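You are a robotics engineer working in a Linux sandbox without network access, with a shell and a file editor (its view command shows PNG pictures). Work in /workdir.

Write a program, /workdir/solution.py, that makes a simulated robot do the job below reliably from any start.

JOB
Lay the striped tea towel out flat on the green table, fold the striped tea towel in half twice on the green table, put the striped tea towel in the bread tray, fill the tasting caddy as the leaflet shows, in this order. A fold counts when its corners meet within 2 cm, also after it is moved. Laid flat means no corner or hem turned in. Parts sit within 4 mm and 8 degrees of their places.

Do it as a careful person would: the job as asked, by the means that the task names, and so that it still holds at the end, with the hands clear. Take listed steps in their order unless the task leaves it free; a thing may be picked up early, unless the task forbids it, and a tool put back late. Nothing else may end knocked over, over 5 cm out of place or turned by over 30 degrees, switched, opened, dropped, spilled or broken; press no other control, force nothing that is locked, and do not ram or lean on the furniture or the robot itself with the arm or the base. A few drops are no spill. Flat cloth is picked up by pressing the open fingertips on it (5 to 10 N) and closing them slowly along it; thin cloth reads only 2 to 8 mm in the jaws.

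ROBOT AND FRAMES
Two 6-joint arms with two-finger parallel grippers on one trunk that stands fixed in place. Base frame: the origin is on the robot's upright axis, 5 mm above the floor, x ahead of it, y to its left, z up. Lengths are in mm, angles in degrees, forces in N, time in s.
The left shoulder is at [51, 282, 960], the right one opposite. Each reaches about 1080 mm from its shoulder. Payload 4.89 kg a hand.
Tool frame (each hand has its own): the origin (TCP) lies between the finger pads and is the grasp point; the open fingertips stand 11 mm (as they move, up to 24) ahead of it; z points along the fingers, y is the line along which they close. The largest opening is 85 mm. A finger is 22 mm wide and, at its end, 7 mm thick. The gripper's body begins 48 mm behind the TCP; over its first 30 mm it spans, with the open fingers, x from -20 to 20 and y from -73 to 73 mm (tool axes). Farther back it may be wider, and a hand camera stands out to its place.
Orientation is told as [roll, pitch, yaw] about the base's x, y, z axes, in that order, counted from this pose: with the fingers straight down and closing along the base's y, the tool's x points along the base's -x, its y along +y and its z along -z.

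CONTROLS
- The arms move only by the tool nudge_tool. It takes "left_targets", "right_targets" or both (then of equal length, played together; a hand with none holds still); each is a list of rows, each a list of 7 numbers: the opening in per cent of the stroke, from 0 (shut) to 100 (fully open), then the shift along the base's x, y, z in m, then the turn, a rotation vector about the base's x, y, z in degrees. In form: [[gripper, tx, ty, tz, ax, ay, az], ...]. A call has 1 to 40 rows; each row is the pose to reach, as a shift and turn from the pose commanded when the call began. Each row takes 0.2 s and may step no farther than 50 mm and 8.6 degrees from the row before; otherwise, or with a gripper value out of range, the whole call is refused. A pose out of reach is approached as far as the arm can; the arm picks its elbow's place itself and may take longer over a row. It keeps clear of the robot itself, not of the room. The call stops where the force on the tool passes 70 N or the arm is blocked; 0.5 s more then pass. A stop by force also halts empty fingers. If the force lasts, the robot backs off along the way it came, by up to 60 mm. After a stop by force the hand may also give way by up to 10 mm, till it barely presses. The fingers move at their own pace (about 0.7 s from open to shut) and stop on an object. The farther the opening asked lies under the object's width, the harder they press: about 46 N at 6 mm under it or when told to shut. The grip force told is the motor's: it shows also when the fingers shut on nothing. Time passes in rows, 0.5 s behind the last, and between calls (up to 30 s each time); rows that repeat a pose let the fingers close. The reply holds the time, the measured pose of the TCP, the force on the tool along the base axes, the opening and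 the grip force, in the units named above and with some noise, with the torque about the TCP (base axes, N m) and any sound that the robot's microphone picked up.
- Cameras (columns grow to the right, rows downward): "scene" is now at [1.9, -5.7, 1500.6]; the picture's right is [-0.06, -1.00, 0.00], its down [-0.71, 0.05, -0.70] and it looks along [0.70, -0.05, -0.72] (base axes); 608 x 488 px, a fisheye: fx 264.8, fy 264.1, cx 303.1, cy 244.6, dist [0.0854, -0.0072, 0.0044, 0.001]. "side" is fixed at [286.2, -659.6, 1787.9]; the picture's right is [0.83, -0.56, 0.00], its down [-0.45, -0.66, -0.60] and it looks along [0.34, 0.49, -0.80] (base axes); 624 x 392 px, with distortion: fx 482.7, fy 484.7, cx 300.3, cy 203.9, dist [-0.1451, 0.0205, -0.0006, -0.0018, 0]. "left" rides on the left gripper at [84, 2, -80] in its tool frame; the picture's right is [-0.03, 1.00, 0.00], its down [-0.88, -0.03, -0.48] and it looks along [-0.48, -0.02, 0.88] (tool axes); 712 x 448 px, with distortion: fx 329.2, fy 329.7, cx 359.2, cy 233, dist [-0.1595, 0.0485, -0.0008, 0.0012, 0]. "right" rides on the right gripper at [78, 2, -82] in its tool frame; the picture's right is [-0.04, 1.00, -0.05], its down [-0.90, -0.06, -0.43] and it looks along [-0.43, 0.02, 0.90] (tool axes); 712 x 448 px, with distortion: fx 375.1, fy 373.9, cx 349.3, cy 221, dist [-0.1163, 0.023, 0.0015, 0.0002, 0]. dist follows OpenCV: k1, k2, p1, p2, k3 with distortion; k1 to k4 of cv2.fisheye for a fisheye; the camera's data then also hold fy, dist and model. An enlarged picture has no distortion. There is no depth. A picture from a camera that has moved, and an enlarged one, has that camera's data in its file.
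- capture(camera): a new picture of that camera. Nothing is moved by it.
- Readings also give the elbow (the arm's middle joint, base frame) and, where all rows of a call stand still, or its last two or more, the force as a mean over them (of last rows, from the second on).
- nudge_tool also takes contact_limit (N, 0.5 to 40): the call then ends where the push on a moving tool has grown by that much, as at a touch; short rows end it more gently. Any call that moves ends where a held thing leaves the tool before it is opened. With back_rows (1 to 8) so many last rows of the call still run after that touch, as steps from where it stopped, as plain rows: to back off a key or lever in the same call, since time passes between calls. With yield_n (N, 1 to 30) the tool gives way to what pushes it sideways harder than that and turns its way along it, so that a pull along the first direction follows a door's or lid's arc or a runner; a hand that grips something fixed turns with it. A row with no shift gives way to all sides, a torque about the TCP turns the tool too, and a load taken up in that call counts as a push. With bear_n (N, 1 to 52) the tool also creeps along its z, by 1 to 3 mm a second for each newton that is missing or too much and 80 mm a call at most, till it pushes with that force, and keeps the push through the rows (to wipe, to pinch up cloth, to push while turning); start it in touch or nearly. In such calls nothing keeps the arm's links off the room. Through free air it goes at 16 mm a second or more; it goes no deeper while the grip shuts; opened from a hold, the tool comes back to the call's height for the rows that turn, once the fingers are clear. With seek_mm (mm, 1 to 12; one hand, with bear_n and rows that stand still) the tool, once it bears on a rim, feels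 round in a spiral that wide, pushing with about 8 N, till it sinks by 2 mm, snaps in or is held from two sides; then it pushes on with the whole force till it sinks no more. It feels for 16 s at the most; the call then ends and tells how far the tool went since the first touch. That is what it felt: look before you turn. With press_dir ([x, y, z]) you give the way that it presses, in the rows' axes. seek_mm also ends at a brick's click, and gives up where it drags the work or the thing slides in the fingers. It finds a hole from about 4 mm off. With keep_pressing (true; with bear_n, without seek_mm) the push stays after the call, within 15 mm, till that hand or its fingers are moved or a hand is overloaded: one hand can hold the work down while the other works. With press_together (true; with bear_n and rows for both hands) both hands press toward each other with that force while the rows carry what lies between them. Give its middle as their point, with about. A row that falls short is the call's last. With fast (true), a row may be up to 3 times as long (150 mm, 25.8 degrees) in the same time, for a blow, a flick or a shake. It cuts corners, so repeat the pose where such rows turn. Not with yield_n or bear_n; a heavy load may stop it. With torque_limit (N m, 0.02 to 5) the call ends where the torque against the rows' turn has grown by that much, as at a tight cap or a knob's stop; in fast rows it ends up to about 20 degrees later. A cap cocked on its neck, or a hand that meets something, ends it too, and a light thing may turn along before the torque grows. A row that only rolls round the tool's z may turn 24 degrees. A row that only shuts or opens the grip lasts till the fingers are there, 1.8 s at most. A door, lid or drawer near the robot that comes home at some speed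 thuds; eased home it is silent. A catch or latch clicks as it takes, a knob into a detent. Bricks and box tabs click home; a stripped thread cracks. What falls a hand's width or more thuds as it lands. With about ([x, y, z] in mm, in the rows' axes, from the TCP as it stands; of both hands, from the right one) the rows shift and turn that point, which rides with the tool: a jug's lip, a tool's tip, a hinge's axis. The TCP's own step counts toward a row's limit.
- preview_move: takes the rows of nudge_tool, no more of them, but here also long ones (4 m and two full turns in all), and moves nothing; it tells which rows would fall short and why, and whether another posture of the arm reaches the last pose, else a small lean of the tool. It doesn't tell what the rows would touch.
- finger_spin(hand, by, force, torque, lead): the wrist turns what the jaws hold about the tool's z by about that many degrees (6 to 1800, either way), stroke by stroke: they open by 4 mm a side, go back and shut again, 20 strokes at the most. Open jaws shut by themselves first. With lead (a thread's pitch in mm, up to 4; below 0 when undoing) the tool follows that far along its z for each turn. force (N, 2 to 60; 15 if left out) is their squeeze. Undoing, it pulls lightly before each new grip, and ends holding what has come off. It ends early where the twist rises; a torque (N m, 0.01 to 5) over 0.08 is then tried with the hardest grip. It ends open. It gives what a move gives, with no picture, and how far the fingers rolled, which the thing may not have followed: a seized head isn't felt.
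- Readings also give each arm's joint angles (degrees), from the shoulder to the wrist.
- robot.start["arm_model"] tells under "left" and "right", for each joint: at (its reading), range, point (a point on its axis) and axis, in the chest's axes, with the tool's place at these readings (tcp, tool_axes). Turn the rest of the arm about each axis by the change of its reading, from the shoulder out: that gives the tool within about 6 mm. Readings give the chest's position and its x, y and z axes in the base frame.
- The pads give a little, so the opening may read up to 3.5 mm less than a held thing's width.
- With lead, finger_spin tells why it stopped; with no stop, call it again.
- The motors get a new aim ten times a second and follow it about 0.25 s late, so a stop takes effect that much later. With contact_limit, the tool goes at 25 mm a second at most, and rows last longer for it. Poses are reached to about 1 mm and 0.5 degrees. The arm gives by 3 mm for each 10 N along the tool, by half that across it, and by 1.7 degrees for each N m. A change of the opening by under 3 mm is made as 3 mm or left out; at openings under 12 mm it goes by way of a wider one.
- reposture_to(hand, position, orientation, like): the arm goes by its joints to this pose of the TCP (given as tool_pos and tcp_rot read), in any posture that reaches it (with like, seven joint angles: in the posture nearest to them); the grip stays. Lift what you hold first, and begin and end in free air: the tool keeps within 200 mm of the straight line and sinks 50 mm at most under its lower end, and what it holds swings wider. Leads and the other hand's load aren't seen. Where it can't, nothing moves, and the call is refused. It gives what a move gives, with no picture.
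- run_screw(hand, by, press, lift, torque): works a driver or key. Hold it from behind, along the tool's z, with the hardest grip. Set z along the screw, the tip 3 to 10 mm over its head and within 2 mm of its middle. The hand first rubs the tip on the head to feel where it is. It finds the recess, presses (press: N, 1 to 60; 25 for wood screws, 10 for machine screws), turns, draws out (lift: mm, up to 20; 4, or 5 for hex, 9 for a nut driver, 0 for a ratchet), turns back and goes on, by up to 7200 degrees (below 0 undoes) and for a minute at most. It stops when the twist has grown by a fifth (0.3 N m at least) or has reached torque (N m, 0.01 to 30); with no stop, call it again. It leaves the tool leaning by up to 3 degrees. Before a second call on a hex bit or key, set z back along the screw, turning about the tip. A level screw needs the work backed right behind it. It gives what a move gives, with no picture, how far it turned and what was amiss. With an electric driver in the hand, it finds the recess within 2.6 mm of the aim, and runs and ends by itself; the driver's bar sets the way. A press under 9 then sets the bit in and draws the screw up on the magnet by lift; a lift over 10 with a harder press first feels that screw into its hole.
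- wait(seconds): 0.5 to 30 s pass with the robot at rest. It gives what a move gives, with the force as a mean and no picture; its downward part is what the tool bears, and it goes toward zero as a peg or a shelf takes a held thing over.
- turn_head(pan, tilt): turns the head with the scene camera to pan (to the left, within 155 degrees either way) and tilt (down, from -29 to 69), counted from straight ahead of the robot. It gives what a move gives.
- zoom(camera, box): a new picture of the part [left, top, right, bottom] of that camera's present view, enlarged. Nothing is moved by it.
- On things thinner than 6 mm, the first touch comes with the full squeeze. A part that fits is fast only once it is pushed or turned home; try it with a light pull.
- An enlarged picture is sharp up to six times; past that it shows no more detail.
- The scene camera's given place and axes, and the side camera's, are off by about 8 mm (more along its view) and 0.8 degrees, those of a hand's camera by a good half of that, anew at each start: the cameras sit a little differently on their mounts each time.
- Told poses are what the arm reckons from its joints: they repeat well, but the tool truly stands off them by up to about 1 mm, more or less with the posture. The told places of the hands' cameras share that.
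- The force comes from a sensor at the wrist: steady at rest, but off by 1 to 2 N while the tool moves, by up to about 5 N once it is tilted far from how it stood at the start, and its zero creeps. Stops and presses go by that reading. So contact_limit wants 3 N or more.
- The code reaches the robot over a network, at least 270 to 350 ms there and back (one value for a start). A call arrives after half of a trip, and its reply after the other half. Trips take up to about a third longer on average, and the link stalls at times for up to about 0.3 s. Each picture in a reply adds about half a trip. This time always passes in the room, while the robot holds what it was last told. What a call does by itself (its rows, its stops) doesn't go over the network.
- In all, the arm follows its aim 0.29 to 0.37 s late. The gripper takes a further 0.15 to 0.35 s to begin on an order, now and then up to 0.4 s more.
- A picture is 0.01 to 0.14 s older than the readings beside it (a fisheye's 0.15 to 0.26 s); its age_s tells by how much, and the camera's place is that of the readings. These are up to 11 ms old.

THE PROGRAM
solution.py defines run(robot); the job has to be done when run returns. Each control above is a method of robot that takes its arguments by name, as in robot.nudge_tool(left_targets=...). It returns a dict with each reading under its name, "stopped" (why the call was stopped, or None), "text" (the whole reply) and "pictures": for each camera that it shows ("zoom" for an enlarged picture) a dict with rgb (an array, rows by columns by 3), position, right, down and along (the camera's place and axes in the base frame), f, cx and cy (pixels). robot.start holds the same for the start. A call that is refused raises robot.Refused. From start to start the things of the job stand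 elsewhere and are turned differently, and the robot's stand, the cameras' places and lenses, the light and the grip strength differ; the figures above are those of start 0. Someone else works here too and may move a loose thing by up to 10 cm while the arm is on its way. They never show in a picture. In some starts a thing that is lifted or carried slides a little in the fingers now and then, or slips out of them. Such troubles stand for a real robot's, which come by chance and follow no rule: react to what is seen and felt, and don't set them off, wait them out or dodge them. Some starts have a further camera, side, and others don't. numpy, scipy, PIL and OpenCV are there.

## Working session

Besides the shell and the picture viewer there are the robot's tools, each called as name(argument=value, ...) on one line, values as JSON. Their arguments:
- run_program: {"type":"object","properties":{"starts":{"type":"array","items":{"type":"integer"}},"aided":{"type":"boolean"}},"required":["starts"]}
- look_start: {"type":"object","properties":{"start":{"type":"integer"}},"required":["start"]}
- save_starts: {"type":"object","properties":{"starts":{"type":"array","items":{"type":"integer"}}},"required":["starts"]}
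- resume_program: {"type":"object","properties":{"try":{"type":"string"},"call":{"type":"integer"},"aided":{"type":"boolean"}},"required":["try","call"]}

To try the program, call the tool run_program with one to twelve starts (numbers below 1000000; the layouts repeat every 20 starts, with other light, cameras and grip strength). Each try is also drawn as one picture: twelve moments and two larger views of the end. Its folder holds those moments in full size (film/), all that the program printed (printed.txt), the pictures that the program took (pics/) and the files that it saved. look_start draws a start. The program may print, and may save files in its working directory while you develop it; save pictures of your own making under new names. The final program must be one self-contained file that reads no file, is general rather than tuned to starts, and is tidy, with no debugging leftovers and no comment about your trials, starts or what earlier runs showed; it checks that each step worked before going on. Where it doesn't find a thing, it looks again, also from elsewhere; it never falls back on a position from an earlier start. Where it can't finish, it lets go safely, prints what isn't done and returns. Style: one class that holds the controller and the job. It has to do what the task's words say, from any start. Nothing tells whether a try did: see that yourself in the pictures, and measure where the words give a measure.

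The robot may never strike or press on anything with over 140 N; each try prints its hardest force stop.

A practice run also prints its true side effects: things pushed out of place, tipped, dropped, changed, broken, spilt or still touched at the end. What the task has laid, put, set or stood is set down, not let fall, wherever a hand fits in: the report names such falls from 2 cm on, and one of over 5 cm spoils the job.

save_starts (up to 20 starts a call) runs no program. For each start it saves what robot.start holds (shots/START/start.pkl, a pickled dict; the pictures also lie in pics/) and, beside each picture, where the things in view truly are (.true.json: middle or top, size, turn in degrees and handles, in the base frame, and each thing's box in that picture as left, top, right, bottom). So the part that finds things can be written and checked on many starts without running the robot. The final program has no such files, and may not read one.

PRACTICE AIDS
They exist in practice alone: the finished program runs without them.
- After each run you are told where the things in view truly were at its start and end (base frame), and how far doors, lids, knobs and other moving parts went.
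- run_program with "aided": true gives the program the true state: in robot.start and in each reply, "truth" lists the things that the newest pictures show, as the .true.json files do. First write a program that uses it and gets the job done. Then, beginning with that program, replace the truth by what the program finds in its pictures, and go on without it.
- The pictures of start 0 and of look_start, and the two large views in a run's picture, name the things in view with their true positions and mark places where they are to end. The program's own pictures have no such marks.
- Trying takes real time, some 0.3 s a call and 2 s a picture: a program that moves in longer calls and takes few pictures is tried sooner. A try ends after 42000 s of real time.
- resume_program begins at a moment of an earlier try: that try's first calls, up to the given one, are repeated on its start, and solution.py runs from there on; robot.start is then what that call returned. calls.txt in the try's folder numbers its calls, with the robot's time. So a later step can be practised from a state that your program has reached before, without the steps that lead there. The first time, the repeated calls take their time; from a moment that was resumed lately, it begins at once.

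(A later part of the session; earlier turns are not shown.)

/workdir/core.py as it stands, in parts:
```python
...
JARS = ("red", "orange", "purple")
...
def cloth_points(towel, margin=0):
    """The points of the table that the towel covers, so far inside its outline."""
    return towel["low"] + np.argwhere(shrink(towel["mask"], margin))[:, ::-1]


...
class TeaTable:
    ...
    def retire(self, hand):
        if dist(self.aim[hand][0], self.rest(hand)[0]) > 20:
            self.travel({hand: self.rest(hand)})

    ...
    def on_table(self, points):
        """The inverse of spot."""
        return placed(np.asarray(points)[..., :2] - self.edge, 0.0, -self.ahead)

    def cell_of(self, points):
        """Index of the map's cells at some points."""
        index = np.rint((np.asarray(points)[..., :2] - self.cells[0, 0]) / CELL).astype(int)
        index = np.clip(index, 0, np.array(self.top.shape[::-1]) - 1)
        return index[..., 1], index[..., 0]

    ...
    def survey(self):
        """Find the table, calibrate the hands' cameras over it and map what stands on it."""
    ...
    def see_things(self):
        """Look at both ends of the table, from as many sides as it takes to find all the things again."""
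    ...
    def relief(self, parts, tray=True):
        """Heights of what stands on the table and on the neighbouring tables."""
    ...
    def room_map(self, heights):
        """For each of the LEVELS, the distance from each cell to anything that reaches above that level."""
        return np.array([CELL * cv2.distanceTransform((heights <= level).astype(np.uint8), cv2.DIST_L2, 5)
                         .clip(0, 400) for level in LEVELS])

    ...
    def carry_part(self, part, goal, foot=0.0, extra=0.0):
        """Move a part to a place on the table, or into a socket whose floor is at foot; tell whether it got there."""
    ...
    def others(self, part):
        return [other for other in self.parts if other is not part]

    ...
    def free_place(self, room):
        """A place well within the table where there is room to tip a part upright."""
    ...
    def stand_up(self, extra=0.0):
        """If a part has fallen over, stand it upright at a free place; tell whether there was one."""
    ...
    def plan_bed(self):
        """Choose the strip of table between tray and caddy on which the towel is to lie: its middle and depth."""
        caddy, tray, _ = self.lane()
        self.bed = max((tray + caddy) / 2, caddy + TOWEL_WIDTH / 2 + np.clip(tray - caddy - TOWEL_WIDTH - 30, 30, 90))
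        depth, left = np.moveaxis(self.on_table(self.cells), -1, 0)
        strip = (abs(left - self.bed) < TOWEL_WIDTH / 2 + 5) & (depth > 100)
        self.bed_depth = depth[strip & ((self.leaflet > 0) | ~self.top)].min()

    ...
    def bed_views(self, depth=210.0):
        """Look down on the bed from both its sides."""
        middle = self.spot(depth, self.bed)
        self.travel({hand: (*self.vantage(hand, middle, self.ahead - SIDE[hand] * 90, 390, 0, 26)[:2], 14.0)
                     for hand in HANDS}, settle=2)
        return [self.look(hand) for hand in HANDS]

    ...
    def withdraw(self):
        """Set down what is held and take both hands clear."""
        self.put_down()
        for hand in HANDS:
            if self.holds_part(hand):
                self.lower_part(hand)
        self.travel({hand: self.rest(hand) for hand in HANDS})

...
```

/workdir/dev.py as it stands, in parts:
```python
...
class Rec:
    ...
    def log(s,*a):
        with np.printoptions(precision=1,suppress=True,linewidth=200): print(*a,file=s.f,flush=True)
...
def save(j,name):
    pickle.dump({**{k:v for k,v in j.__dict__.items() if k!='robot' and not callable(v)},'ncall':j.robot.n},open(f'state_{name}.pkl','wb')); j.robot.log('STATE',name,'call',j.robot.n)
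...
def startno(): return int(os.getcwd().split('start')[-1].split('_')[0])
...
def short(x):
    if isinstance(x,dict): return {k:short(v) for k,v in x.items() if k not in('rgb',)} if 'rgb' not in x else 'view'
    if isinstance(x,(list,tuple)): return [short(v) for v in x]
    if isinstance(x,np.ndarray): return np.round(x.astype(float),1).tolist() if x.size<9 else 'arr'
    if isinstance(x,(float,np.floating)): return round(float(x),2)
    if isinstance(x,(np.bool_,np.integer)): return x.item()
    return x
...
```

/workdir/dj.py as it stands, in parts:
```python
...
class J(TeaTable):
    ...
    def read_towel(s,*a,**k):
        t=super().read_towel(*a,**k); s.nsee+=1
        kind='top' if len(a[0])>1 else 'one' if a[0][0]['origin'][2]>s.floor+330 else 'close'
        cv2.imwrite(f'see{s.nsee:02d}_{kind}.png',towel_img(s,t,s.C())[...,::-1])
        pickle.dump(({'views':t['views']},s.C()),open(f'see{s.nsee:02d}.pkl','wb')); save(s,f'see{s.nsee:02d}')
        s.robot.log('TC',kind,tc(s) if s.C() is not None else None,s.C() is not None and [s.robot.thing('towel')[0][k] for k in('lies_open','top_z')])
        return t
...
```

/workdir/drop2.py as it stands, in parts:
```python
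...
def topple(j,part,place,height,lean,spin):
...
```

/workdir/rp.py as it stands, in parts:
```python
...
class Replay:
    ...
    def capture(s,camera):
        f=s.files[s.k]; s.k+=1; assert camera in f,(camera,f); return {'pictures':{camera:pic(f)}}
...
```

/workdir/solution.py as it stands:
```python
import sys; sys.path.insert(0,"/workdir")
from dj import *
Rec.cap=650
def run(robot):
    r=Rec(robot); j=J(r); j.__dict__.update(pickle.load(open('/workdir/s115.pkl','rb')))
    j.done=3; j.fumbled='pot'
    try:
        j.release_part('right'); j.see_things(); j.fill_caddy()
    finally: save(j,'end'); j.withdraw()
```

```bash
cd /workdir; grep -v "^#" runs/081_start115/log.txt | cut -c1-330; grep STOP runs/081_start115/log.txt | cut -c1-250
```

```text
>> inspect [{'kind': 'pot', 'place': [813.2, -333.4], 'foot': 10.45, 'fallen': False}] = None cpu 0.6
>> inspect [{'kind': 'pot', 'place': [829.5, -283.6], 'foot': 10.45, 'fallen': False}] = None cpu 0.5
>> locate [{'kind': 'pot', 'place': [611.8, -151.6], 'foot': 0.0, 'fallen': False}, ['view', 'view', 'view'], 'arr'] = None cpu 0.4
>> inspect [{'kind': 'pot', 'place': [611.8, -151.6], 'foot': 0.0, 'fallen': False}] = None cpu 1.1
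>> see_things [] = None cpu 8.9
DBG caddy [[-0.1, -0.0, 0.0, -0.0], 1.36]
DBG fill [['pot', 'pot', 'pot', 'red', 'orange', 'purple'], [1.49, 0.85, 203.61, 107.82, 84.01, 167.34]]
>> carry_part [{'kind': 'pot', 'place': [611.8, -151.6], 'foot': 0.0, 'fallen': False}, [796.1, -384.6], 10.45] = False cpu 0.7
>> locate [{'kind': 'pot', 'place': [595.7, -439.9], 'fallen': True, 'foot': 0.0}, ['view', 'view', 'view', 'view', 'view', 'view', 'view', 'view', 'view', 'view', 'view', 'view', 'view', 'view']] = [595.7, -439.9, 763.4, -107.9, 3.3] cpu 10.1
>> inspect [{'kind': 'pot', 'place': [813.5, -333.4], 'foot': 10.45, 'fallen': False}] = None cpu 0.3
>> inspect [{'kind': 'pot', 'place': [829.7, -283.7], 'foot': 10.45, 'fallen': False}] = None cpu 0.3
>> see_things [] = None cpu 21.8
DBG caddy [[0.0, 0.0, -0.0, -0.0], 1.36]
DBG fill [['pot', 'pot', 'pot', 'red', 'orange', 'purple'], [166.64, 1.49, 0.84, 109.07, 84.18, 167.34]]
>> locate [{'kind': 'pot', 'place': [595.0, -439.7], 'fallen': True, 'foot': 0.0}, ['view', 'view', 'view'], 'arr'] = [595.0, -439.7, 762.2, 70.8, -0.2] cpu 2.9
>> inspect [{'kind': 'pot', 'place': [595.0, -439.7], 'fallen': True, 'foot': 0.0}] = [595.0, -439.7, 762.2, 70.8, -0.2] cpu 4.0
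>> plan_righting [{'kind': 'pot', 'place': [595.0, -439.7], 'fallen': True, 'foot': 0.0}, [595.0, -439.7, 762.2, 70.8, -0.2], 0.0] = ['right', 34.2, [[595.0, -439.7, 778.2], 'arr'], [[725.0, -50.0, 778.2], 'arr']] cpu 0.9
>> grasp ['right', [595.0, -439.7, 778.2], 34.2] = True cpu 0.0
>> locate [{'kind': 'pot', 'place': [722.6, -51.3], 'fallen': True, 'foot': 0.0}, ['view', 'view', 'view'], 'arr'] = [722.6, -51.3, 761.9, -62.1, 3.9] cpu 1.0
>> inspect [{'kind': 'pot', 'place': [722.6, -51.3], 'fallen': True, 'foot': 0.0}] = [722.6, -51.3, 761.9, -62.1, 3.9] cpu 1.6
>> plan_righting [{'kind': 'pot', 'place': [722.6, -51.3], 'fallen': True, 'foot': 0.0}, [722.6, -51.3, 761.9, -62.1, 3.9], 0.0] = ['right', 34.2, [[727.7, -61.0, 776.9], 'arr'], [[715.5, -38.3, 779.8], 'arr']] cpu 0.9
>> grasp ['right', [727.7, -61.0, 776.9], 34.2] = True cpu 0.0
>> inspect [{'kind': 'pot', 'place': [724.5, -49.2], 'fallen': False, 'foot': 0.0}] = None cpu 0.3
>> see_things [] = None cpu 5.9
DBG caddy [[-0.1, -0.2, -0.0, 0.0], 1.34]
DBG fill [['pot', 'pot', 'pot', 'red', 'orange', 'purple'], [1.55, 0.87, 225.42, 108.53, 84.06, 167.35]]
>> grasp ['right', [724.2, -50.2, 790.5], 34.2] = True cpu 0.0
DBG touch [1.25]
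>> carry_part [{'kind': 'pot', 'place': [796.0, -384.8], 'fallen': False, 'foot': 10.45}, [796.0, -384.8], 10.45] = True cpu 0.5
DBG caddy [[-0.2, -0.0, 0.1, 0.0], 1.19]
DBG fill [['pot', 'pot', 'pot', 'red', 'orange', 'purple'], [0.68, 1.56, 0.88, 108.68, 84.03, 167.27]]
>> grasp ['right', [907.3, -388.2, 785.3], 34.2] = True cpu 0.0
DBG touch [1.27]
>> carry_part [{'kind': 'red', 'place': [778.8, -268.0], 'foot': 10.45, 'fallen': False}, [778.8, -268.0], 10.45] = True cpu 0.5
DBG caddy [[0.1, 0.1, -0.1, -0.0], 1.04]
DBG fill [['pot', 'pot', 'pot', 'red', 'orange', 'purple'], [0.65, 1.57, 0.97, 0.87, 84.28, 167.23]]
>> grasp ['right', [654.6, -361.7, 784.3], 34.2] = True cpu 0.0
DBG touch [3.71]
DBG touch [3.71]
>> carry_part [{'kind': 'orange', 'place': [762.4, -318.0], 'foot': 10.45, 'fallen': False}, [762.4, -318.0], 10.45] = True cpu 0.7
DBG caddy [[0.8, 0.0, -0.1, 0.0], 0.94]
DBG fill [['pot', 'pot', 'pot', 'red', 'orange', 'purple'], [0.72, 1.52, 0.88, 0.53, 1.37, 167.84]]
>> grasp ['right', [593.6, -291.8, 785.1], 34.2] = True cpu 0.0
DBG touch [6.83]
DBG touch [0.83]
>> carry_part [{'kind': 'purple', 'place': [746.5, -368.0], 'foot': 10.45, 'fallen': False}, [746.5, -368.0], 10.45] = True cpu 0.6
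DBG caddy [[-0.1, 0.2, 0.1, 0.0], 0.78]
DBG fill [['pot', 'pot', 'pot', 'red', 'orange', 'purple'], [0.85, 1.41, 0.81, 0.73, 1.19, 1.36]]
>> fill_caddy [] = None cpu 41.8
STATE end call 192
#95 nudge_tool t=1229.6 real=284 R[13] [725.4, -50.0, 778.8] [0, 0, 119] F[1.6, -0.6, 1.3] g33.6 {'contact_limit': 5} STOP stopped in row 9 (right hand): the force on the tool changed by as much as was asked; the 
#108 nudge_tool t=1270.5 real=324 R[13] [715.6, -38.3, 779.1] [0, 60, 129] F[3.0, -1.3, 1.4] g33.9 {'contact_limit': 5} STOP stopped in row 10 (right hand): the force on the tool changed by as much as was asked; the
#144 nudge_tool t=1361.0 real=416 R[11] [795.4, -384.9, 802.2] [0, 0, 34] F[2.6, -1.2, 1.8] g33.6 {'contact_limit': 5} STOP stopped in row 9 (right hand): the force on the tool changed by as much as was asked; the 
#158 nudge_tool t=1389.0 real=447 R[11] [779.0, -268.3, 797.0] [0, 0, 3] F[1.8, -1.4, 2.6] g33.9 {'contact_limit': 5} STOP stopped in row 8 (right hand): the force on the tool changed by as much as was asked; the 
#172 nudge_tool t=1417.0 real=479 R[11] [758.0, -319.3, 798.5] [0, -25, 19] F[1.1, -1.2, 2.3] g33.6 {'contact_limit': 5} STOP stopped in row 7 (right hand): the force on the tool changed by as much as was asked; the 
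#173 nudge_tool t=1418.5 real=481 R[6] [758.0, -319.4, 798.5] [0, -25, 19] F[1.3, -1.5, 2.9] g33.6 {'contact_limit': 7} STOP stopped in row 3 (right hand): the force on the tool changed by as much as was asked; the 
#187 nudge_tool t=1448.1 real=514 R[11] [745.2, -368.5, 802.4] [0, -10, 25] F[1.8, -1.0, 0.3] g33.9 {'contact_limit': 5} STOP stopped in row 6 (right hand): the force on the tool changed by as much as was asked; the 
#188 nudge_tool t=1450.0 real=517 R[7] [745.1, -368.8, 796.4] [0, -10, 25] F[1.9, -0.9, 2.2] g33.9 {'contact_limit': 7} STOP stopped in row 5 (right hand): the force on the tool changed by as much as was asked; the 
```

```bash
cd /workdir && cat > drop3.py <<'E'
import sys; sys.path.insert(0,"/workdir")
from dj import *
from drop2 import topple
Rec.cap=2400
def run(robot):
    r=Rec(robot); j=J(r); j.survey(); j.plan_bed(); save(j,'survey')
    rng=np.random.default_rng(startno())
    heap=np.zeros(j.top.shape); heap[j.cell_of(cloth_points(j.read_towel(j.bed_views()),12))]=45
    def show(tag):
        r.capture(camera='scene'); r.log(tag,[(t['name'][:5],(j.on_table(np.array(t['centre']))+[0,j.breadth/2]).round().tolist(),t['tilt']) for t in r.truth if 'jar' in t['name'] or 'spoon pot' in t['name']])
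    try:
      for kind in ('pot',JARS[startno()%3]):
        part=next(p for p in j.parts if p['kind']==kind)
        d,l=np.moveaxis(j.on_table(j.cells),-1,0); l=l+j.breadth/2
        ok=(d>70)&(d<370)&(l>-15)&(l<20)&np.all([np.linalg.norm(j.cells-p['place'],axis=-1)>60 for p in j.others(part)],axis=0)
        place=j.cells[ok][rng.integers(ok.sum())]
        topple(j,part,place,55,-35,rng.uniform(-70,0))
        j.parts=j.others(part); j.fumbled=kind; j.retire('right'); show('DROPPED')
        for _ in range(3):
            j.see_things(); r.log('PARTS',short(j.parts))
            if not j.stand_up(heap): break
        for p in j.parts:
            if not j.top[j.cell_of(p['place'])] and not p['fallen']:
                j.carry_part(p,j.free_place(j.room_map(np.maximum(j.relief(j.parts),heap))),0.,heap)
        j.retire('right'); show('AFTER')
    finally: save(j,'end'); j.withdraw()
E
cp drop3.py solution.py
```

```text
(no output)
```

run_program(starts=[103,105,107,109,111,112,114,116], aided=true)

```text
start 103: the program ran to its end; ended at 487 s after 165 calls; force stops 0; side effects: none; picture: runs/082_start103/film.png
truly, at the start (base frame, mm): striped tea towel middle [761.0, 39.0, 748.0], its own corners [[887.0, 44.0, 743.0], [784.0, 77.0, 732.0], [707.0, 26.0, 732.0], [771.0, 63.0, 767.0]], 20% lying open; green table top [885.0, 50.0, 731.0], turned -90.0 degrees; bread tray top [794.0, 334.0, 736.0], turned -104.0 degrees; strawberry jam jar middle [888.0, -104.0, 753.0], turned -165.0 degrees; spoon pot middle [932.0, -364.0, 756.0], turned -148.0 degrees; marmalade jar middle [966.0, -268.0, 753.0], turned -164.0 degrees; spoon pot middle [704.0, -214.0, 756.0], turned -173.0 degrees; blueberry jam jar middle [731.0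, -98.0, 753.0], turned -153.0 degrees; spoon pot middle [631.0, -333.0, 756.0], turned 178.0 degrees; plain mini bagel middle [635.0, -456.0, 744.0], turned -107.0 degrees; cocoa mini bagel middle [780.0, -477.0, 744.0], turned -48.0 degrees; tasting caddy middle [821.0, -277.0, 742.0], turned -111.0 degrees; dowel middle [880.0, -532.0, 807.0], turned -150.0 degrees; green tea mini bagel middle [664.0, -553.0, 744.0], turned 7.0 degrees; plain mini bagel middle [801.0, -568.0, 744.0], turned 165.0 degrees; dowel middle [904.0, -574.0, 807.0], turned -150.0 degrees
truly, at the end (base frame, mm): striped tea towel middle [761.0, 39.0, 748.0], its own corners [[887.0, 44.0, 743.0], [784.0, 77.0, 732.0], [707.0, 26.0, 732.0], [771.0, 63.0, 767.0]], 20% lying open; green table top [885.0, 50.0, 731.0], turned -90.0 degrees; bread tray top [794.0, 334.0, 736.0], turned -104.0 degrees; strawberry jam jar middle [888.0, -104.0, 753.0], turned -165.0 degrees; spoon pot middle [932.0, -364.0, 756.0], turned -148.0 degrees; marmalade jar middle [675.0, 200.0, 753.0], turned -173.0 degrees; spoon pot middle [651.0, -203.0, 756.0], turned -48.0 degrees; blueberry jam jar middle [731.0, -98.0, 753.0], turned -153.0 degrees; spoon pot middle [631.0, -333.0, 756.0], turned 178.0 degrees; plain mini bagel middle [635.0, -456.0, 744.0], turned -107.0 degrees; green tea mini bagel middle [664.0, -553.0, 744.0], turned 7.0 degrees; collar middle [694.0, -639.0, 739.0], turned 172.0 degrees; cocoa mini bagel middle [780.0, -481.0, 744.0], turned -49.0 degrees

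start 105: the program ran to its end; ended at 520 s after 166 calls; force stops 0; side effects: none; picture: runs/082_start105/film.png
truly, at the start (base frame, mm): striped tea towel middle [730.0, -36.0, 765.0], its own corners [[772.0, -72.0, 808.0], [836.0, -70.0, 744.0], [629.0, -57.0, 744.0], [678.0, -13.0, 765.0]], 19% lying open; green table top [875.0, -6.0, 743.0], turned -94.0 degrees; bread tray top [828.0, 199.0, 748.0], turned -120.0 degrees; strawberry jam jar middle [933.0, -146.0, 763.0], turned -164.0 degrees; spoon pot middle [625.0, -157.0, 765.0], turned 139.0 degrees; marmalade jar middle [657.0, -365.0, 763.0], turned 164.0 degrees; spoon pot middle [907.0, -307.0, 765.0], turned 138.0 degrees; blueberry jam jar middle [680.0, -272.0, 763.0], turned -160.0 degrees; spoon pot middle [917.0, -388.0, 765.0], turned 153.0 degrees; plain mini bagel middle [625.0, -481.0, 755.0], turned -144.0 degrees; bread tray middle [828.0, 199.0, 759.0], turned -120.0 degrees; cocoa mini bagel middle [704.0, -509.0, 755.0], turned -69.0 degrees; green tea mini bagel middle [616.0, -599.0, 755.0], turned 86.0 degrees; tasting caddy middle [799.0, -334.0, 753.0], turned -77.0 degrees; dowel middle [798.0, -560.0, 818.0], turned -140.0 degrees; plain mini bagel middle [698.0, -607.0, 755.0], turned 162.0 degrees
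truly, at the end (base frame, mm): striped tea towel middle [730.0, -36.0, 764.0], its own corners [[771.0, -74.0, 802.0], [838.0, -70.0, 744.0], [629.0, -57.0, 744.0], [678.0, -13.0, 765.0]], 19% lying open; green table top [875.0, -6.0, 743.0], turned -94.0 degrees; bread tray top [828.0, 199.0, 748.0], turned -120.0 degrees; strawberry jam jar middle [899.0, -175.0, 763.0], turned 175.0 degrees; spoon pot middle [625.0, -157.0, 765.0], turned 139.0 degrees; marmalade jar middle [657.0, -365.0, 763.0], turned 164.0 degrees; spoon pot middle [675.0, 372.0, 765.0], turned 61.0 degrees; blueberry jam jar middle [680.0, -272.0, 763.0], turned -160.0 degrees; spoon pot middle [917.0, -388.0, 765.0], turned 153.0 degrees; green tea mini bagel middle [616.0, -599.0, 755.0], turned 86.0 degrees; plain mini bagel middle [625.0, -481.0, 755.0], turned -144.0 degrees; collar middle [605.0, -696.0, 751.0], turned 125.0 degrees; cocoa mini bagel middle [704.0, -512.0, 755.0], turned -69.0 degrees; plain mini bagel middle [698.0, -607.0, 755.0], turned 162.0 degrees; dowel middle [798.0, -560.0, 818.0], turned -140.0 degrees; collar middle [589.0, -802.0, 751.0], turned -138.0 degrees

start 107: the program ran to its end; ended at 507 s after 168 calls; force stops 0; side effects: none; picture: runs/082_start107/film.png
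truly, at the start (base frame, mm): striped tea towel middle [770.0, -121.0, 747.0], its own corners [[891.0, -66.0, 741.0], [789.0, -95.0, 732.0], [660.0, -137.0, 732.0], [789.0, -89.0, 774.0]], 19% lying open; green table top [901.0, -71.0, 731.0], turned -95.0 degrees; bread tray top [857.0, 141.0, 736.0], turned -86.0 degrees; strawberry jam jar middle [618.0, -327.0, 751.0], turned 173.0 degrees; spoon pot middle [921.0, -249.0, 754.0], turned 158.0 degrees; marmalade jar middle [986.0, -453.0, 751.0], turned 148.0 degrees; spoon pot middle [923.0, -355.0, 754.0], turned 163.0 degrees; blueberry jam jar middle [668.0, -420.0, 751.0], turned 175.0 degrees; spoon pot middle [690.0, -204.0, 754.0], turned 173.0 degrees; plain mini bagel middle [621.0, -528.0, 742.0], turned -133.0 degrees; tasting caddy middle [821.0, -390.0, 741.0], turned -66.0 degrees; cocoa mini bagel middle [758.0, -582.0, 742.0], turned -60.0 degrees; green tea mini bagel middle [628.0, -678.0, 742.0], turned 71.0 degrees; plain mini bagel middle [744.0, -671.0, 742.0], turned -173.0 degrees
truly, at the end (base frame, mm): striped tea towel middle [770.0, -121.0, 747.0], its own corners [[891.0, -66.0, 741.0], [789.0, -95.0, 732.0], [660.0, -137.0, 732.0], [789.0, -89.0, 774.0]], 19% lying open; green table top [901.0, -71.0, 731.0], turned -95.0 degrees; bread tray top [857.0, 141.0, 736.0], turned -86.0 degrees; strawberry jam jar middle [618.0, -327.0, 751.0], turned 173.0 degrees; spoon pot middle [921.0, -249.0, 754.0], turned 158.0 degrees; marmalade jar middle [986.0, -453.0, 751.0], turned 148.0 degrees; spoon pot middle [725.0, 324.0, 754.0], turned 81.0 degrees; blueberry jam jar middle [900.0, -300.0, 751.0], turned -142.0 degrees; spoon pot middle [690.0, -204.0, 754.0], turned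 173.0 degrees; plain mini bagel middle [621.0, -528.0, 742.0], turned -133.0 degrees; green tea mini bagel middle [628.0, -678.0, 742.0], turned 71.0 degrees; cocoa mini bagel middle [758.0, -582.0, 742.0], turned -60.0 degrees; plain mini bagel middle [744.0, -671.0, 742.0], turned -173.0 degrees

start 109: the program ran to its end; ended at 509 s after 165 calls; force stops 0; side effects: none; picture: runs/082_start109/film.png
truly, at the start (base frame, mm): striped tea towel middle [781.0, -25.0, 768.0], its own corners [[867.0, -9.0, 746.0], [777.0, 74.0, 745.0], [735.0, -33.0, 745.0], [807.0, -13.0, 806.0]], 19% lying open; green table top [876.0, 36.0, 744.0], turned -90.0 degrees; bread tray top [833.0, 290.0, 749.0], turned -103.0 degrees; strawberry jam jar middle [658.0, -263.0, 766.0], turned -161.0 degrees; spoon pot middle [978.0, -167.0, 769.0], turned -168.0 degrees; marmalade jar middle [693.0, -345.0, 766.0], turned 147.0 degrees; spoon pot middle [980.0, -223.0, 769.0], turned -173.0 degrees; blueberry jam jar middle [749.0, -153.0, 766.0], turned 174.0 degrees; spoon pot middle [926.0, -363.0, 769.0], turned 169.0 degrees; plain mini bagel middle [651.0, -436.0, 756.0], turned -110.0 degrees; cocoa mini bagel middle [767.0, -474.0, 756.0], turned -51.0 degrees; tasting caddy middle [832.0, -286.0, 756.0], turned -141.0 degrees; dowel middle [904.0, -490.0, 822.0], turned -167.0 degrees; green tea mini bagel middle [647.0, -563.0, 756.0], turned 82.0 degrees; plain mini bagel middle [790.0, -558.0, 756.0], turned -140.0 degrees; dowel middle [910.0, -544.0, 822.0], turned -167.0 degrees
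truly, at the end (base frame, mm): striped tea towel middle [781.0, -25.0, 768.0], its own corners [[867.0, -9.0, 746.0], [777.0, 74.0, 745.0], [735.0, -33.0, 745.0], [807.0, -13.0, 806.0]], 19% lying open; green table top [876.0, 36.0, 744.0], turned -90.0 degrees; bread tray top [833.0, 290.0, 749.0], turned -103.0 degrees; strawberry jam jar middle [658.0, -263.0, 766.0], turned -161.0 degrees; spoon pot middle [978.0, -167.0, 769.0], turned -168.0 degrees; marmalade jar middle [650.0, 150.0, 766.0], turned -177.0 degrees; spoon pot middle [650.0, -125.0, 769.0], turned 37.0 degrees; blueberry jam jar middle [749.0, -153.0, 766.0], turned 174.0 degrees; spoon pot middle [926.0, -363.0, 769.0], turned 169.0 degrees; green tea mini bagel middle [647.0, -563.0, 756.0], turned 82.0 degrees; plain mini bagel middle [651.0, -436.0, 756.0], turned -110.0 degrees; collar middle [658.0, -662.0, 752.0], turned 178.0 degrees; cocoa mini bagel middle [767.0, -474.0, 756.0], turned -51.0 degrees; plain mini bagel middle [790.0, -558.0, 756.0], turned -140.0 degrees; folded yellow t-shirt middle [817.0, 613.0, 793.0]; collar middle [685.0, -763.0, 752.0], turned -163.0 degrees

start 111: the program ran to its end; ended at 530 s after 166 calls; force stops 0; side effects: none; picture: runs/082_start111/film.png
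truly, at the start (base frame, mm): striped tea towel middle [740.0, 143.0, 761.0], its own corners [[847.0, 173.0, 742.0], [702.0, 237.0, 740.0], [665.0, 146.0, 750.0], [774.0, 183.0, 768.0]], 18% lying open; green table top [859.0, 172.0, 739.0], turned -84.0 degrees; bread tray top [821.0, 489.0, 744.0], turned -81.0 degrees; strawberry jam jar middle [720.0, -10.0, 761.0], turned 158.0 degrees; spoon pot middle [836.0, 35.0, 763.0], turned 136.0 degrees; marmalade jar middle [730.0, -253.0, 761.0], turned 178.0 degrees; spoon pot middle [942.0, -155.0, 763.0], turned -166.0 degrees; blueberry jam jar middle [639.0, -179.0, 761.0], turned -148.0 degrees; spoon pot middle [952.0, -218.0, 763.0], turned -138.0 degrees; bread tray middle [821.0, 489.0, 754.0], turned -81.0 degrees; collar middle [707.0, -587.0, 746.0], turned 157.0 degrees; green tea mini bagel middle [698.0, -464.0, 750.0], turned 82.0 degrees
truly, at the end (base frame, mm): striped tea towel middle [740.0, 143.0, 761.0], its own corners [[847.0, 173.0, 742.0], [702.0, 237.0, 740.0], [665.0, 146.0, 750.0], [774.0, 183.0, 768.0]], 18% lying open; green table top [859.0, 172.0, 739.0], turned -84.0 degrees; bread tray top [821.0, 489.0, 744.0], turned -81.0 degrees; strawberry jam jar middle [649.0, -26.0, 761.0], turned 135.0 degrees; spoon pot middle [625.0, 298.0, 763.0], turned 16.0 degrees; marmalade jar middle [730.0, -253.0, 761.0], turned 178.0 degrees; spoon pot middle [942.0, -155.0, 763.0], turned -166.0 degrees; blueberry jam jar middle [639.0, -179.0, 761.0], turned -148.0 degrees; spoon pot middle [952.0, -218.0, 763.0], turned -138.0 degrees; green tea mini bagel middle [698.0, -464.0, 750.0], turned 82.0 degrees; collar middle [707.0, -587.0, 746.0], turned 157.0 degrees; plain mini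 bagel middle [674.0, -335.0, 750.0], turned -132.0 degrees; folded yellow t-shirt middle [734.0, 739.0, 788.0]; collar middle [715.0, -721.0, 746.0], turned 160.0 degrees; collar middle [772.0, -633.0, 746.0], turned -151.0 degrees

start 112: the program ran to its end; ended at 664 s after 219 calls; force stops 0; side effects: none; picture: runs/082_start112/film.png
truly, at the start (base frame, mm): striped tea towel middle [774.0, 44.0, 761.0], its own corners [[884.0, 17.0, 740.0], [787.0, 8.0, 740.0], [627.0, 6.0, 740.0], [735.0, 89.0, 767.0]], 21% lying open; green table top [867.0, 81.0, 739.0], turned -88.0 degrees; bread tray top [785.0, 396.0, 745.0], turned -97.0 degrees; strawberry jam jar middle [948.0, -168.0, 762.0], turned 168.0 degrees; spoon pot middle [805.0, -65.0, 765.0], turned 164.0 degrees; marmalade jar middle [682.0, -178.0, 762.0], turned 175.0 degrees; spoon pot middle [657.0, -316.0, 765.0], turned -175.0 degrees; blueberry jam jar middle [720.0, -94.0, 762.0], turned -162.0 degrees; spoon pot middle [952.0, -334.0, 765.0], turned 161.0 degrees; bread tray middle [785.0, 396.0, 755.0], turned -97.0 degrees; tasting caddy middle [813.0, -253.0, 751.0], turned -92.0 degrees; plain mini bagel middle [675.0, -408.0, 751.0], turned -89.0 degrees; cocoa mini bagel middle [765.0, -437.0, 751.0], turned -75.0 degrees; dowel middle [912.0, -411.0, 821.0], turned -151.0 degrees; folded yellow t-shirt middle [784.0, 655.0, 788.0]; green tea mini bagel middle [666.0, -534.0, 751.0], turned 48.0 degrees
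truly, at the end (base frame, mm): striped tea towel middle [774.0, 44.0, 760.0], its own corners [[887.0, 16.0, 740.0], [787.0, 8.0, 740.0], [627.0, 6.0, 740.0], [734.0, 89.0, 766.0]], 21% lying open; green table top [867.0, 81.0, 739.0], turned -88.0 degrees; bread tray top [785.0, 396.0, 745.0], turned -97.0 degrees; strawberry jam jar middle [948.0, -168.0, 762.0], turned 168.0 degrees; spoon pot middle [650.0, 225.0, 765.0], turned -160.0 degrees; marmalade jar middle [718.0, -349.0, 762.0], turned 154.0 degrees; spoon pot middle [653.0, -313.0, 765.0], turned -174.0 degrees; blueberry jam jar middle [720.0, -94.0, 762.0], turned -162.0 degrees; spoon pot middle [952.0, -334.0, 765.0], turned 161.0 degrees; green tea mini bagel middle [666.0, -534.0, 751.0], turned 48.0 degrees; plain mini bagel middle [675.0, -408.0, 751.0], turned -89.0 degrees; collar middle [649.0, -728.0, 747.0], turned -138.0 degrees; collar middle [716.0, -648.0, 747.0], turned 165.0 degrees; folded yellow t-shirt middle [784.0, 655.0, 788.0]; cocoa mini bagel middle [765.0, -437.0, 751.0], turned -75.0 degrees; plain mini bagel middle [789.0, -538.0, 751.0], turned -171.0 degrees

start 114: the program ran to its end; ended at 459 s after 150 calls; force stops 0; side effects: none; picture: runs/082_start114/film.png
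truly, at the start (base frame, mm): striped tea towel middle [766.0, 110.0, 756.0], its own corners [[878.0, 96.0, 737.0], [835.0, 136.0, 737.0], [641.0, 77.0, 737.0], [768.0, 145.0, 756.0]], 19% lying open; green table top [855.0, 155.0, 736.0], turned -83.0 degrees; bread tray top [812.0, 384.0, 741.0], turned -127.0 degrees; strawberry jam jar middle [954.0, -149.0, 757.0], turned -133.0 degrees; spoon pot middle [944.0, -220.0, 759.0], turned -154.0 degrees; marmalade jar middle [845.0, -36.0, 757.0], turned 179.0 degrees; spoon pot middle [649.0, -59.0, 759.0], turned -172.0 degrees; blueberry jam jar middle [682.0, -187.0, 757.0], turned -164.0 degrees; spoon pot middle [743.0, -180.0, 759.0], turned -176.0 degrees; plain mini bagel middle [673.0, -355.0, 747.0], turned -84.0 degrees; cocoa mini bagel middle [815.0, -379.0, 747.0], turned -8.0 degrees; tasting caddy middle [845.0, -177.0, 747.0], turned -89.0 degrees; green tea mini bagel middle [710.0, -495.0, 747.0], turned 22.0 degrees; plain mini bagel middle [854.0, -464.0, 747.0], turned -132.0 degrees; bread tray middle [812.0, 384.0, 752.0], turned -127.0 degrees; dowel middle [977.0, -439.0, 818.0], turned 138.0 degrees
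truly, at the end (base frame, mm): striped tea towel middle [766.0, 110.0, 756.0], its own corners [[878.0, 96.0, 737.0], [835.0, 136.0, 737.0], [641.0, 77.0, 737.0], [768.0, 145.0, 756.0]], 19% lying open; green table top [855.0, 155.0, 736.0], turned -83.0 degrees; bread tray top [812.0, 384.0, 741.0], turned -127.0 degrees; strawberry jam jar middle [625.0, 250.0, 757.0], turned 55.0 degrees; spoon pot middle [944.0, -220.0, 759.0], turned -154.0 degrees; marmalade jar middle [845.0, -36.0, 757.0], turned 179.0 degrees; spoon pot middle [649.0, -59.0, 759.0], turned -172.0 degrees; blueberry jam jar middle [682.0, -187.0, 757.0], turned -164.0 degrees; spoon pot middle [748.0, -180.0, 759.0], turned -174.0 degrees; green tea mini bagel middle [710.0, -495.0, 747.0], turned 22.0 degrees; plain mini bagel middle [673.0, -355.0, 747.0], turned -84.0 degrees; folded yellow t-shirt middle [723.0, 720.0, 785.0]; collar middle [747.0, -587.0, 744.0], turned -162.0 degrees; folded yellow t-shirt middle [729.0, 720.0, 765.0]; collar middle [728.0, -690.0, 744.0], turned 171.0 degrees; folded yellow t-shirt middle [722.0, 725.0, 746.0]

start 116: the program ran to its end; ended at 609 s after 200 calls; force stops 0; side effects: none; picture: runs/082_start116/film.png
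truly, at the start (base frame, mm): striped tea towel middle [726.0, 75.0, 753.0], its own corners [[863.0, 91.0, 733.0], [743.0, 96.0, 732.0], [710.0, 29.0, 732.0], [719.0, 109.0, 771.0]], 20% lying open; green table top [864.0, 100.0, 731.0], turned -86.0 degrees; bread tray top [801.0, 327.0, 736.0], turned -76.0 degrees; strawberry jam jar middle [662.0, -113.0, 752.0], turned -144.0 degrees; spoon pot middle [860.0, -21.0, 755.0], turned -166.0 degrees; marmalade jar middle [724.0, -146.0, 752.0], turned -175.0 degrees; spoon pot middle [974.0, -150.0, 755.0], turned -180.0 degrees; blueberry jam jar middle [737.0, -216.0, 752.0], turned 176.0 degrees; spoon pot middle [950.0, -233.0, 755.0], turned -175.0 degrees; bread tray middle [801.0, 327.0, 747.0], turned -76.0 degrees; plain mini bagel middle [643.0, -391.0, 743.0], turned -151.0 degrees; cocoa mini bagel middle [791.0, -419.0, 743.0], turned -81.0 degrees; tasting caddy middle [833.0, -238.0, 742.0], turned -96.0 degrees; green tea mini bagel middle [680.0, -524.0, 743.0], turned 54.0 degrees; folded yellow t-shirt middle [723.0, 690.0, 780.0]; folded yellow t-shirt middle [728.0, 687.0, 760.0]
truly, at the end (base frame, mm): striped tea towel middle [726.0, 75.0, 753.0], its own corners [[863.0, 91.0, 733.0], [743.0, 96.0, 732.0], [710.0, 29.0, 732.0], [719.0, 109.0, 771.0]], 20% lying open; green table top [864.0, 100.0, 731.0], turned -86.0 degrees; bread tray top [801.0, 327.0, 736.0], turned -76.0 degrees; strawberry jam jar middle [662.0, -113.0, 752.0], turned -144.0 degrees; spoon pot middle [626.0, 200.0, 755.0], turned -165.0 degrees; marmalade jar middle [724.0, -146.0, 752.0], turned -175.0 degrees; spoon pot middle [974.0, -150.0, 755.0], turned -180.0 degrees; blueberry jam jar middle [851.0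, -74.0, 752.0], turned -73.0 degrees; spoon pot middle [950.0, -233.0, 755.0], turned -175.0 degrees; green tea mini bagel middle [680.0, -524.0, 743.0], turned 54.0 degrees; plain mini bagel middle [643.0, -391.0, 743.0], turned -151.0 degrees; folded yellow t-shirt middle [723.0, 690.0, 780.0]; folded yellow t-shirt middle [728.0, 687.0, 760.0]; collar middle [718.0, -663.0, 739.0], turned -167.0 degrees; collar middle [671.0, -741.0, 739.0], turned -157.0 degrees; folded yellow t-shirt middle [724.0, 695.0, 741.0]
```

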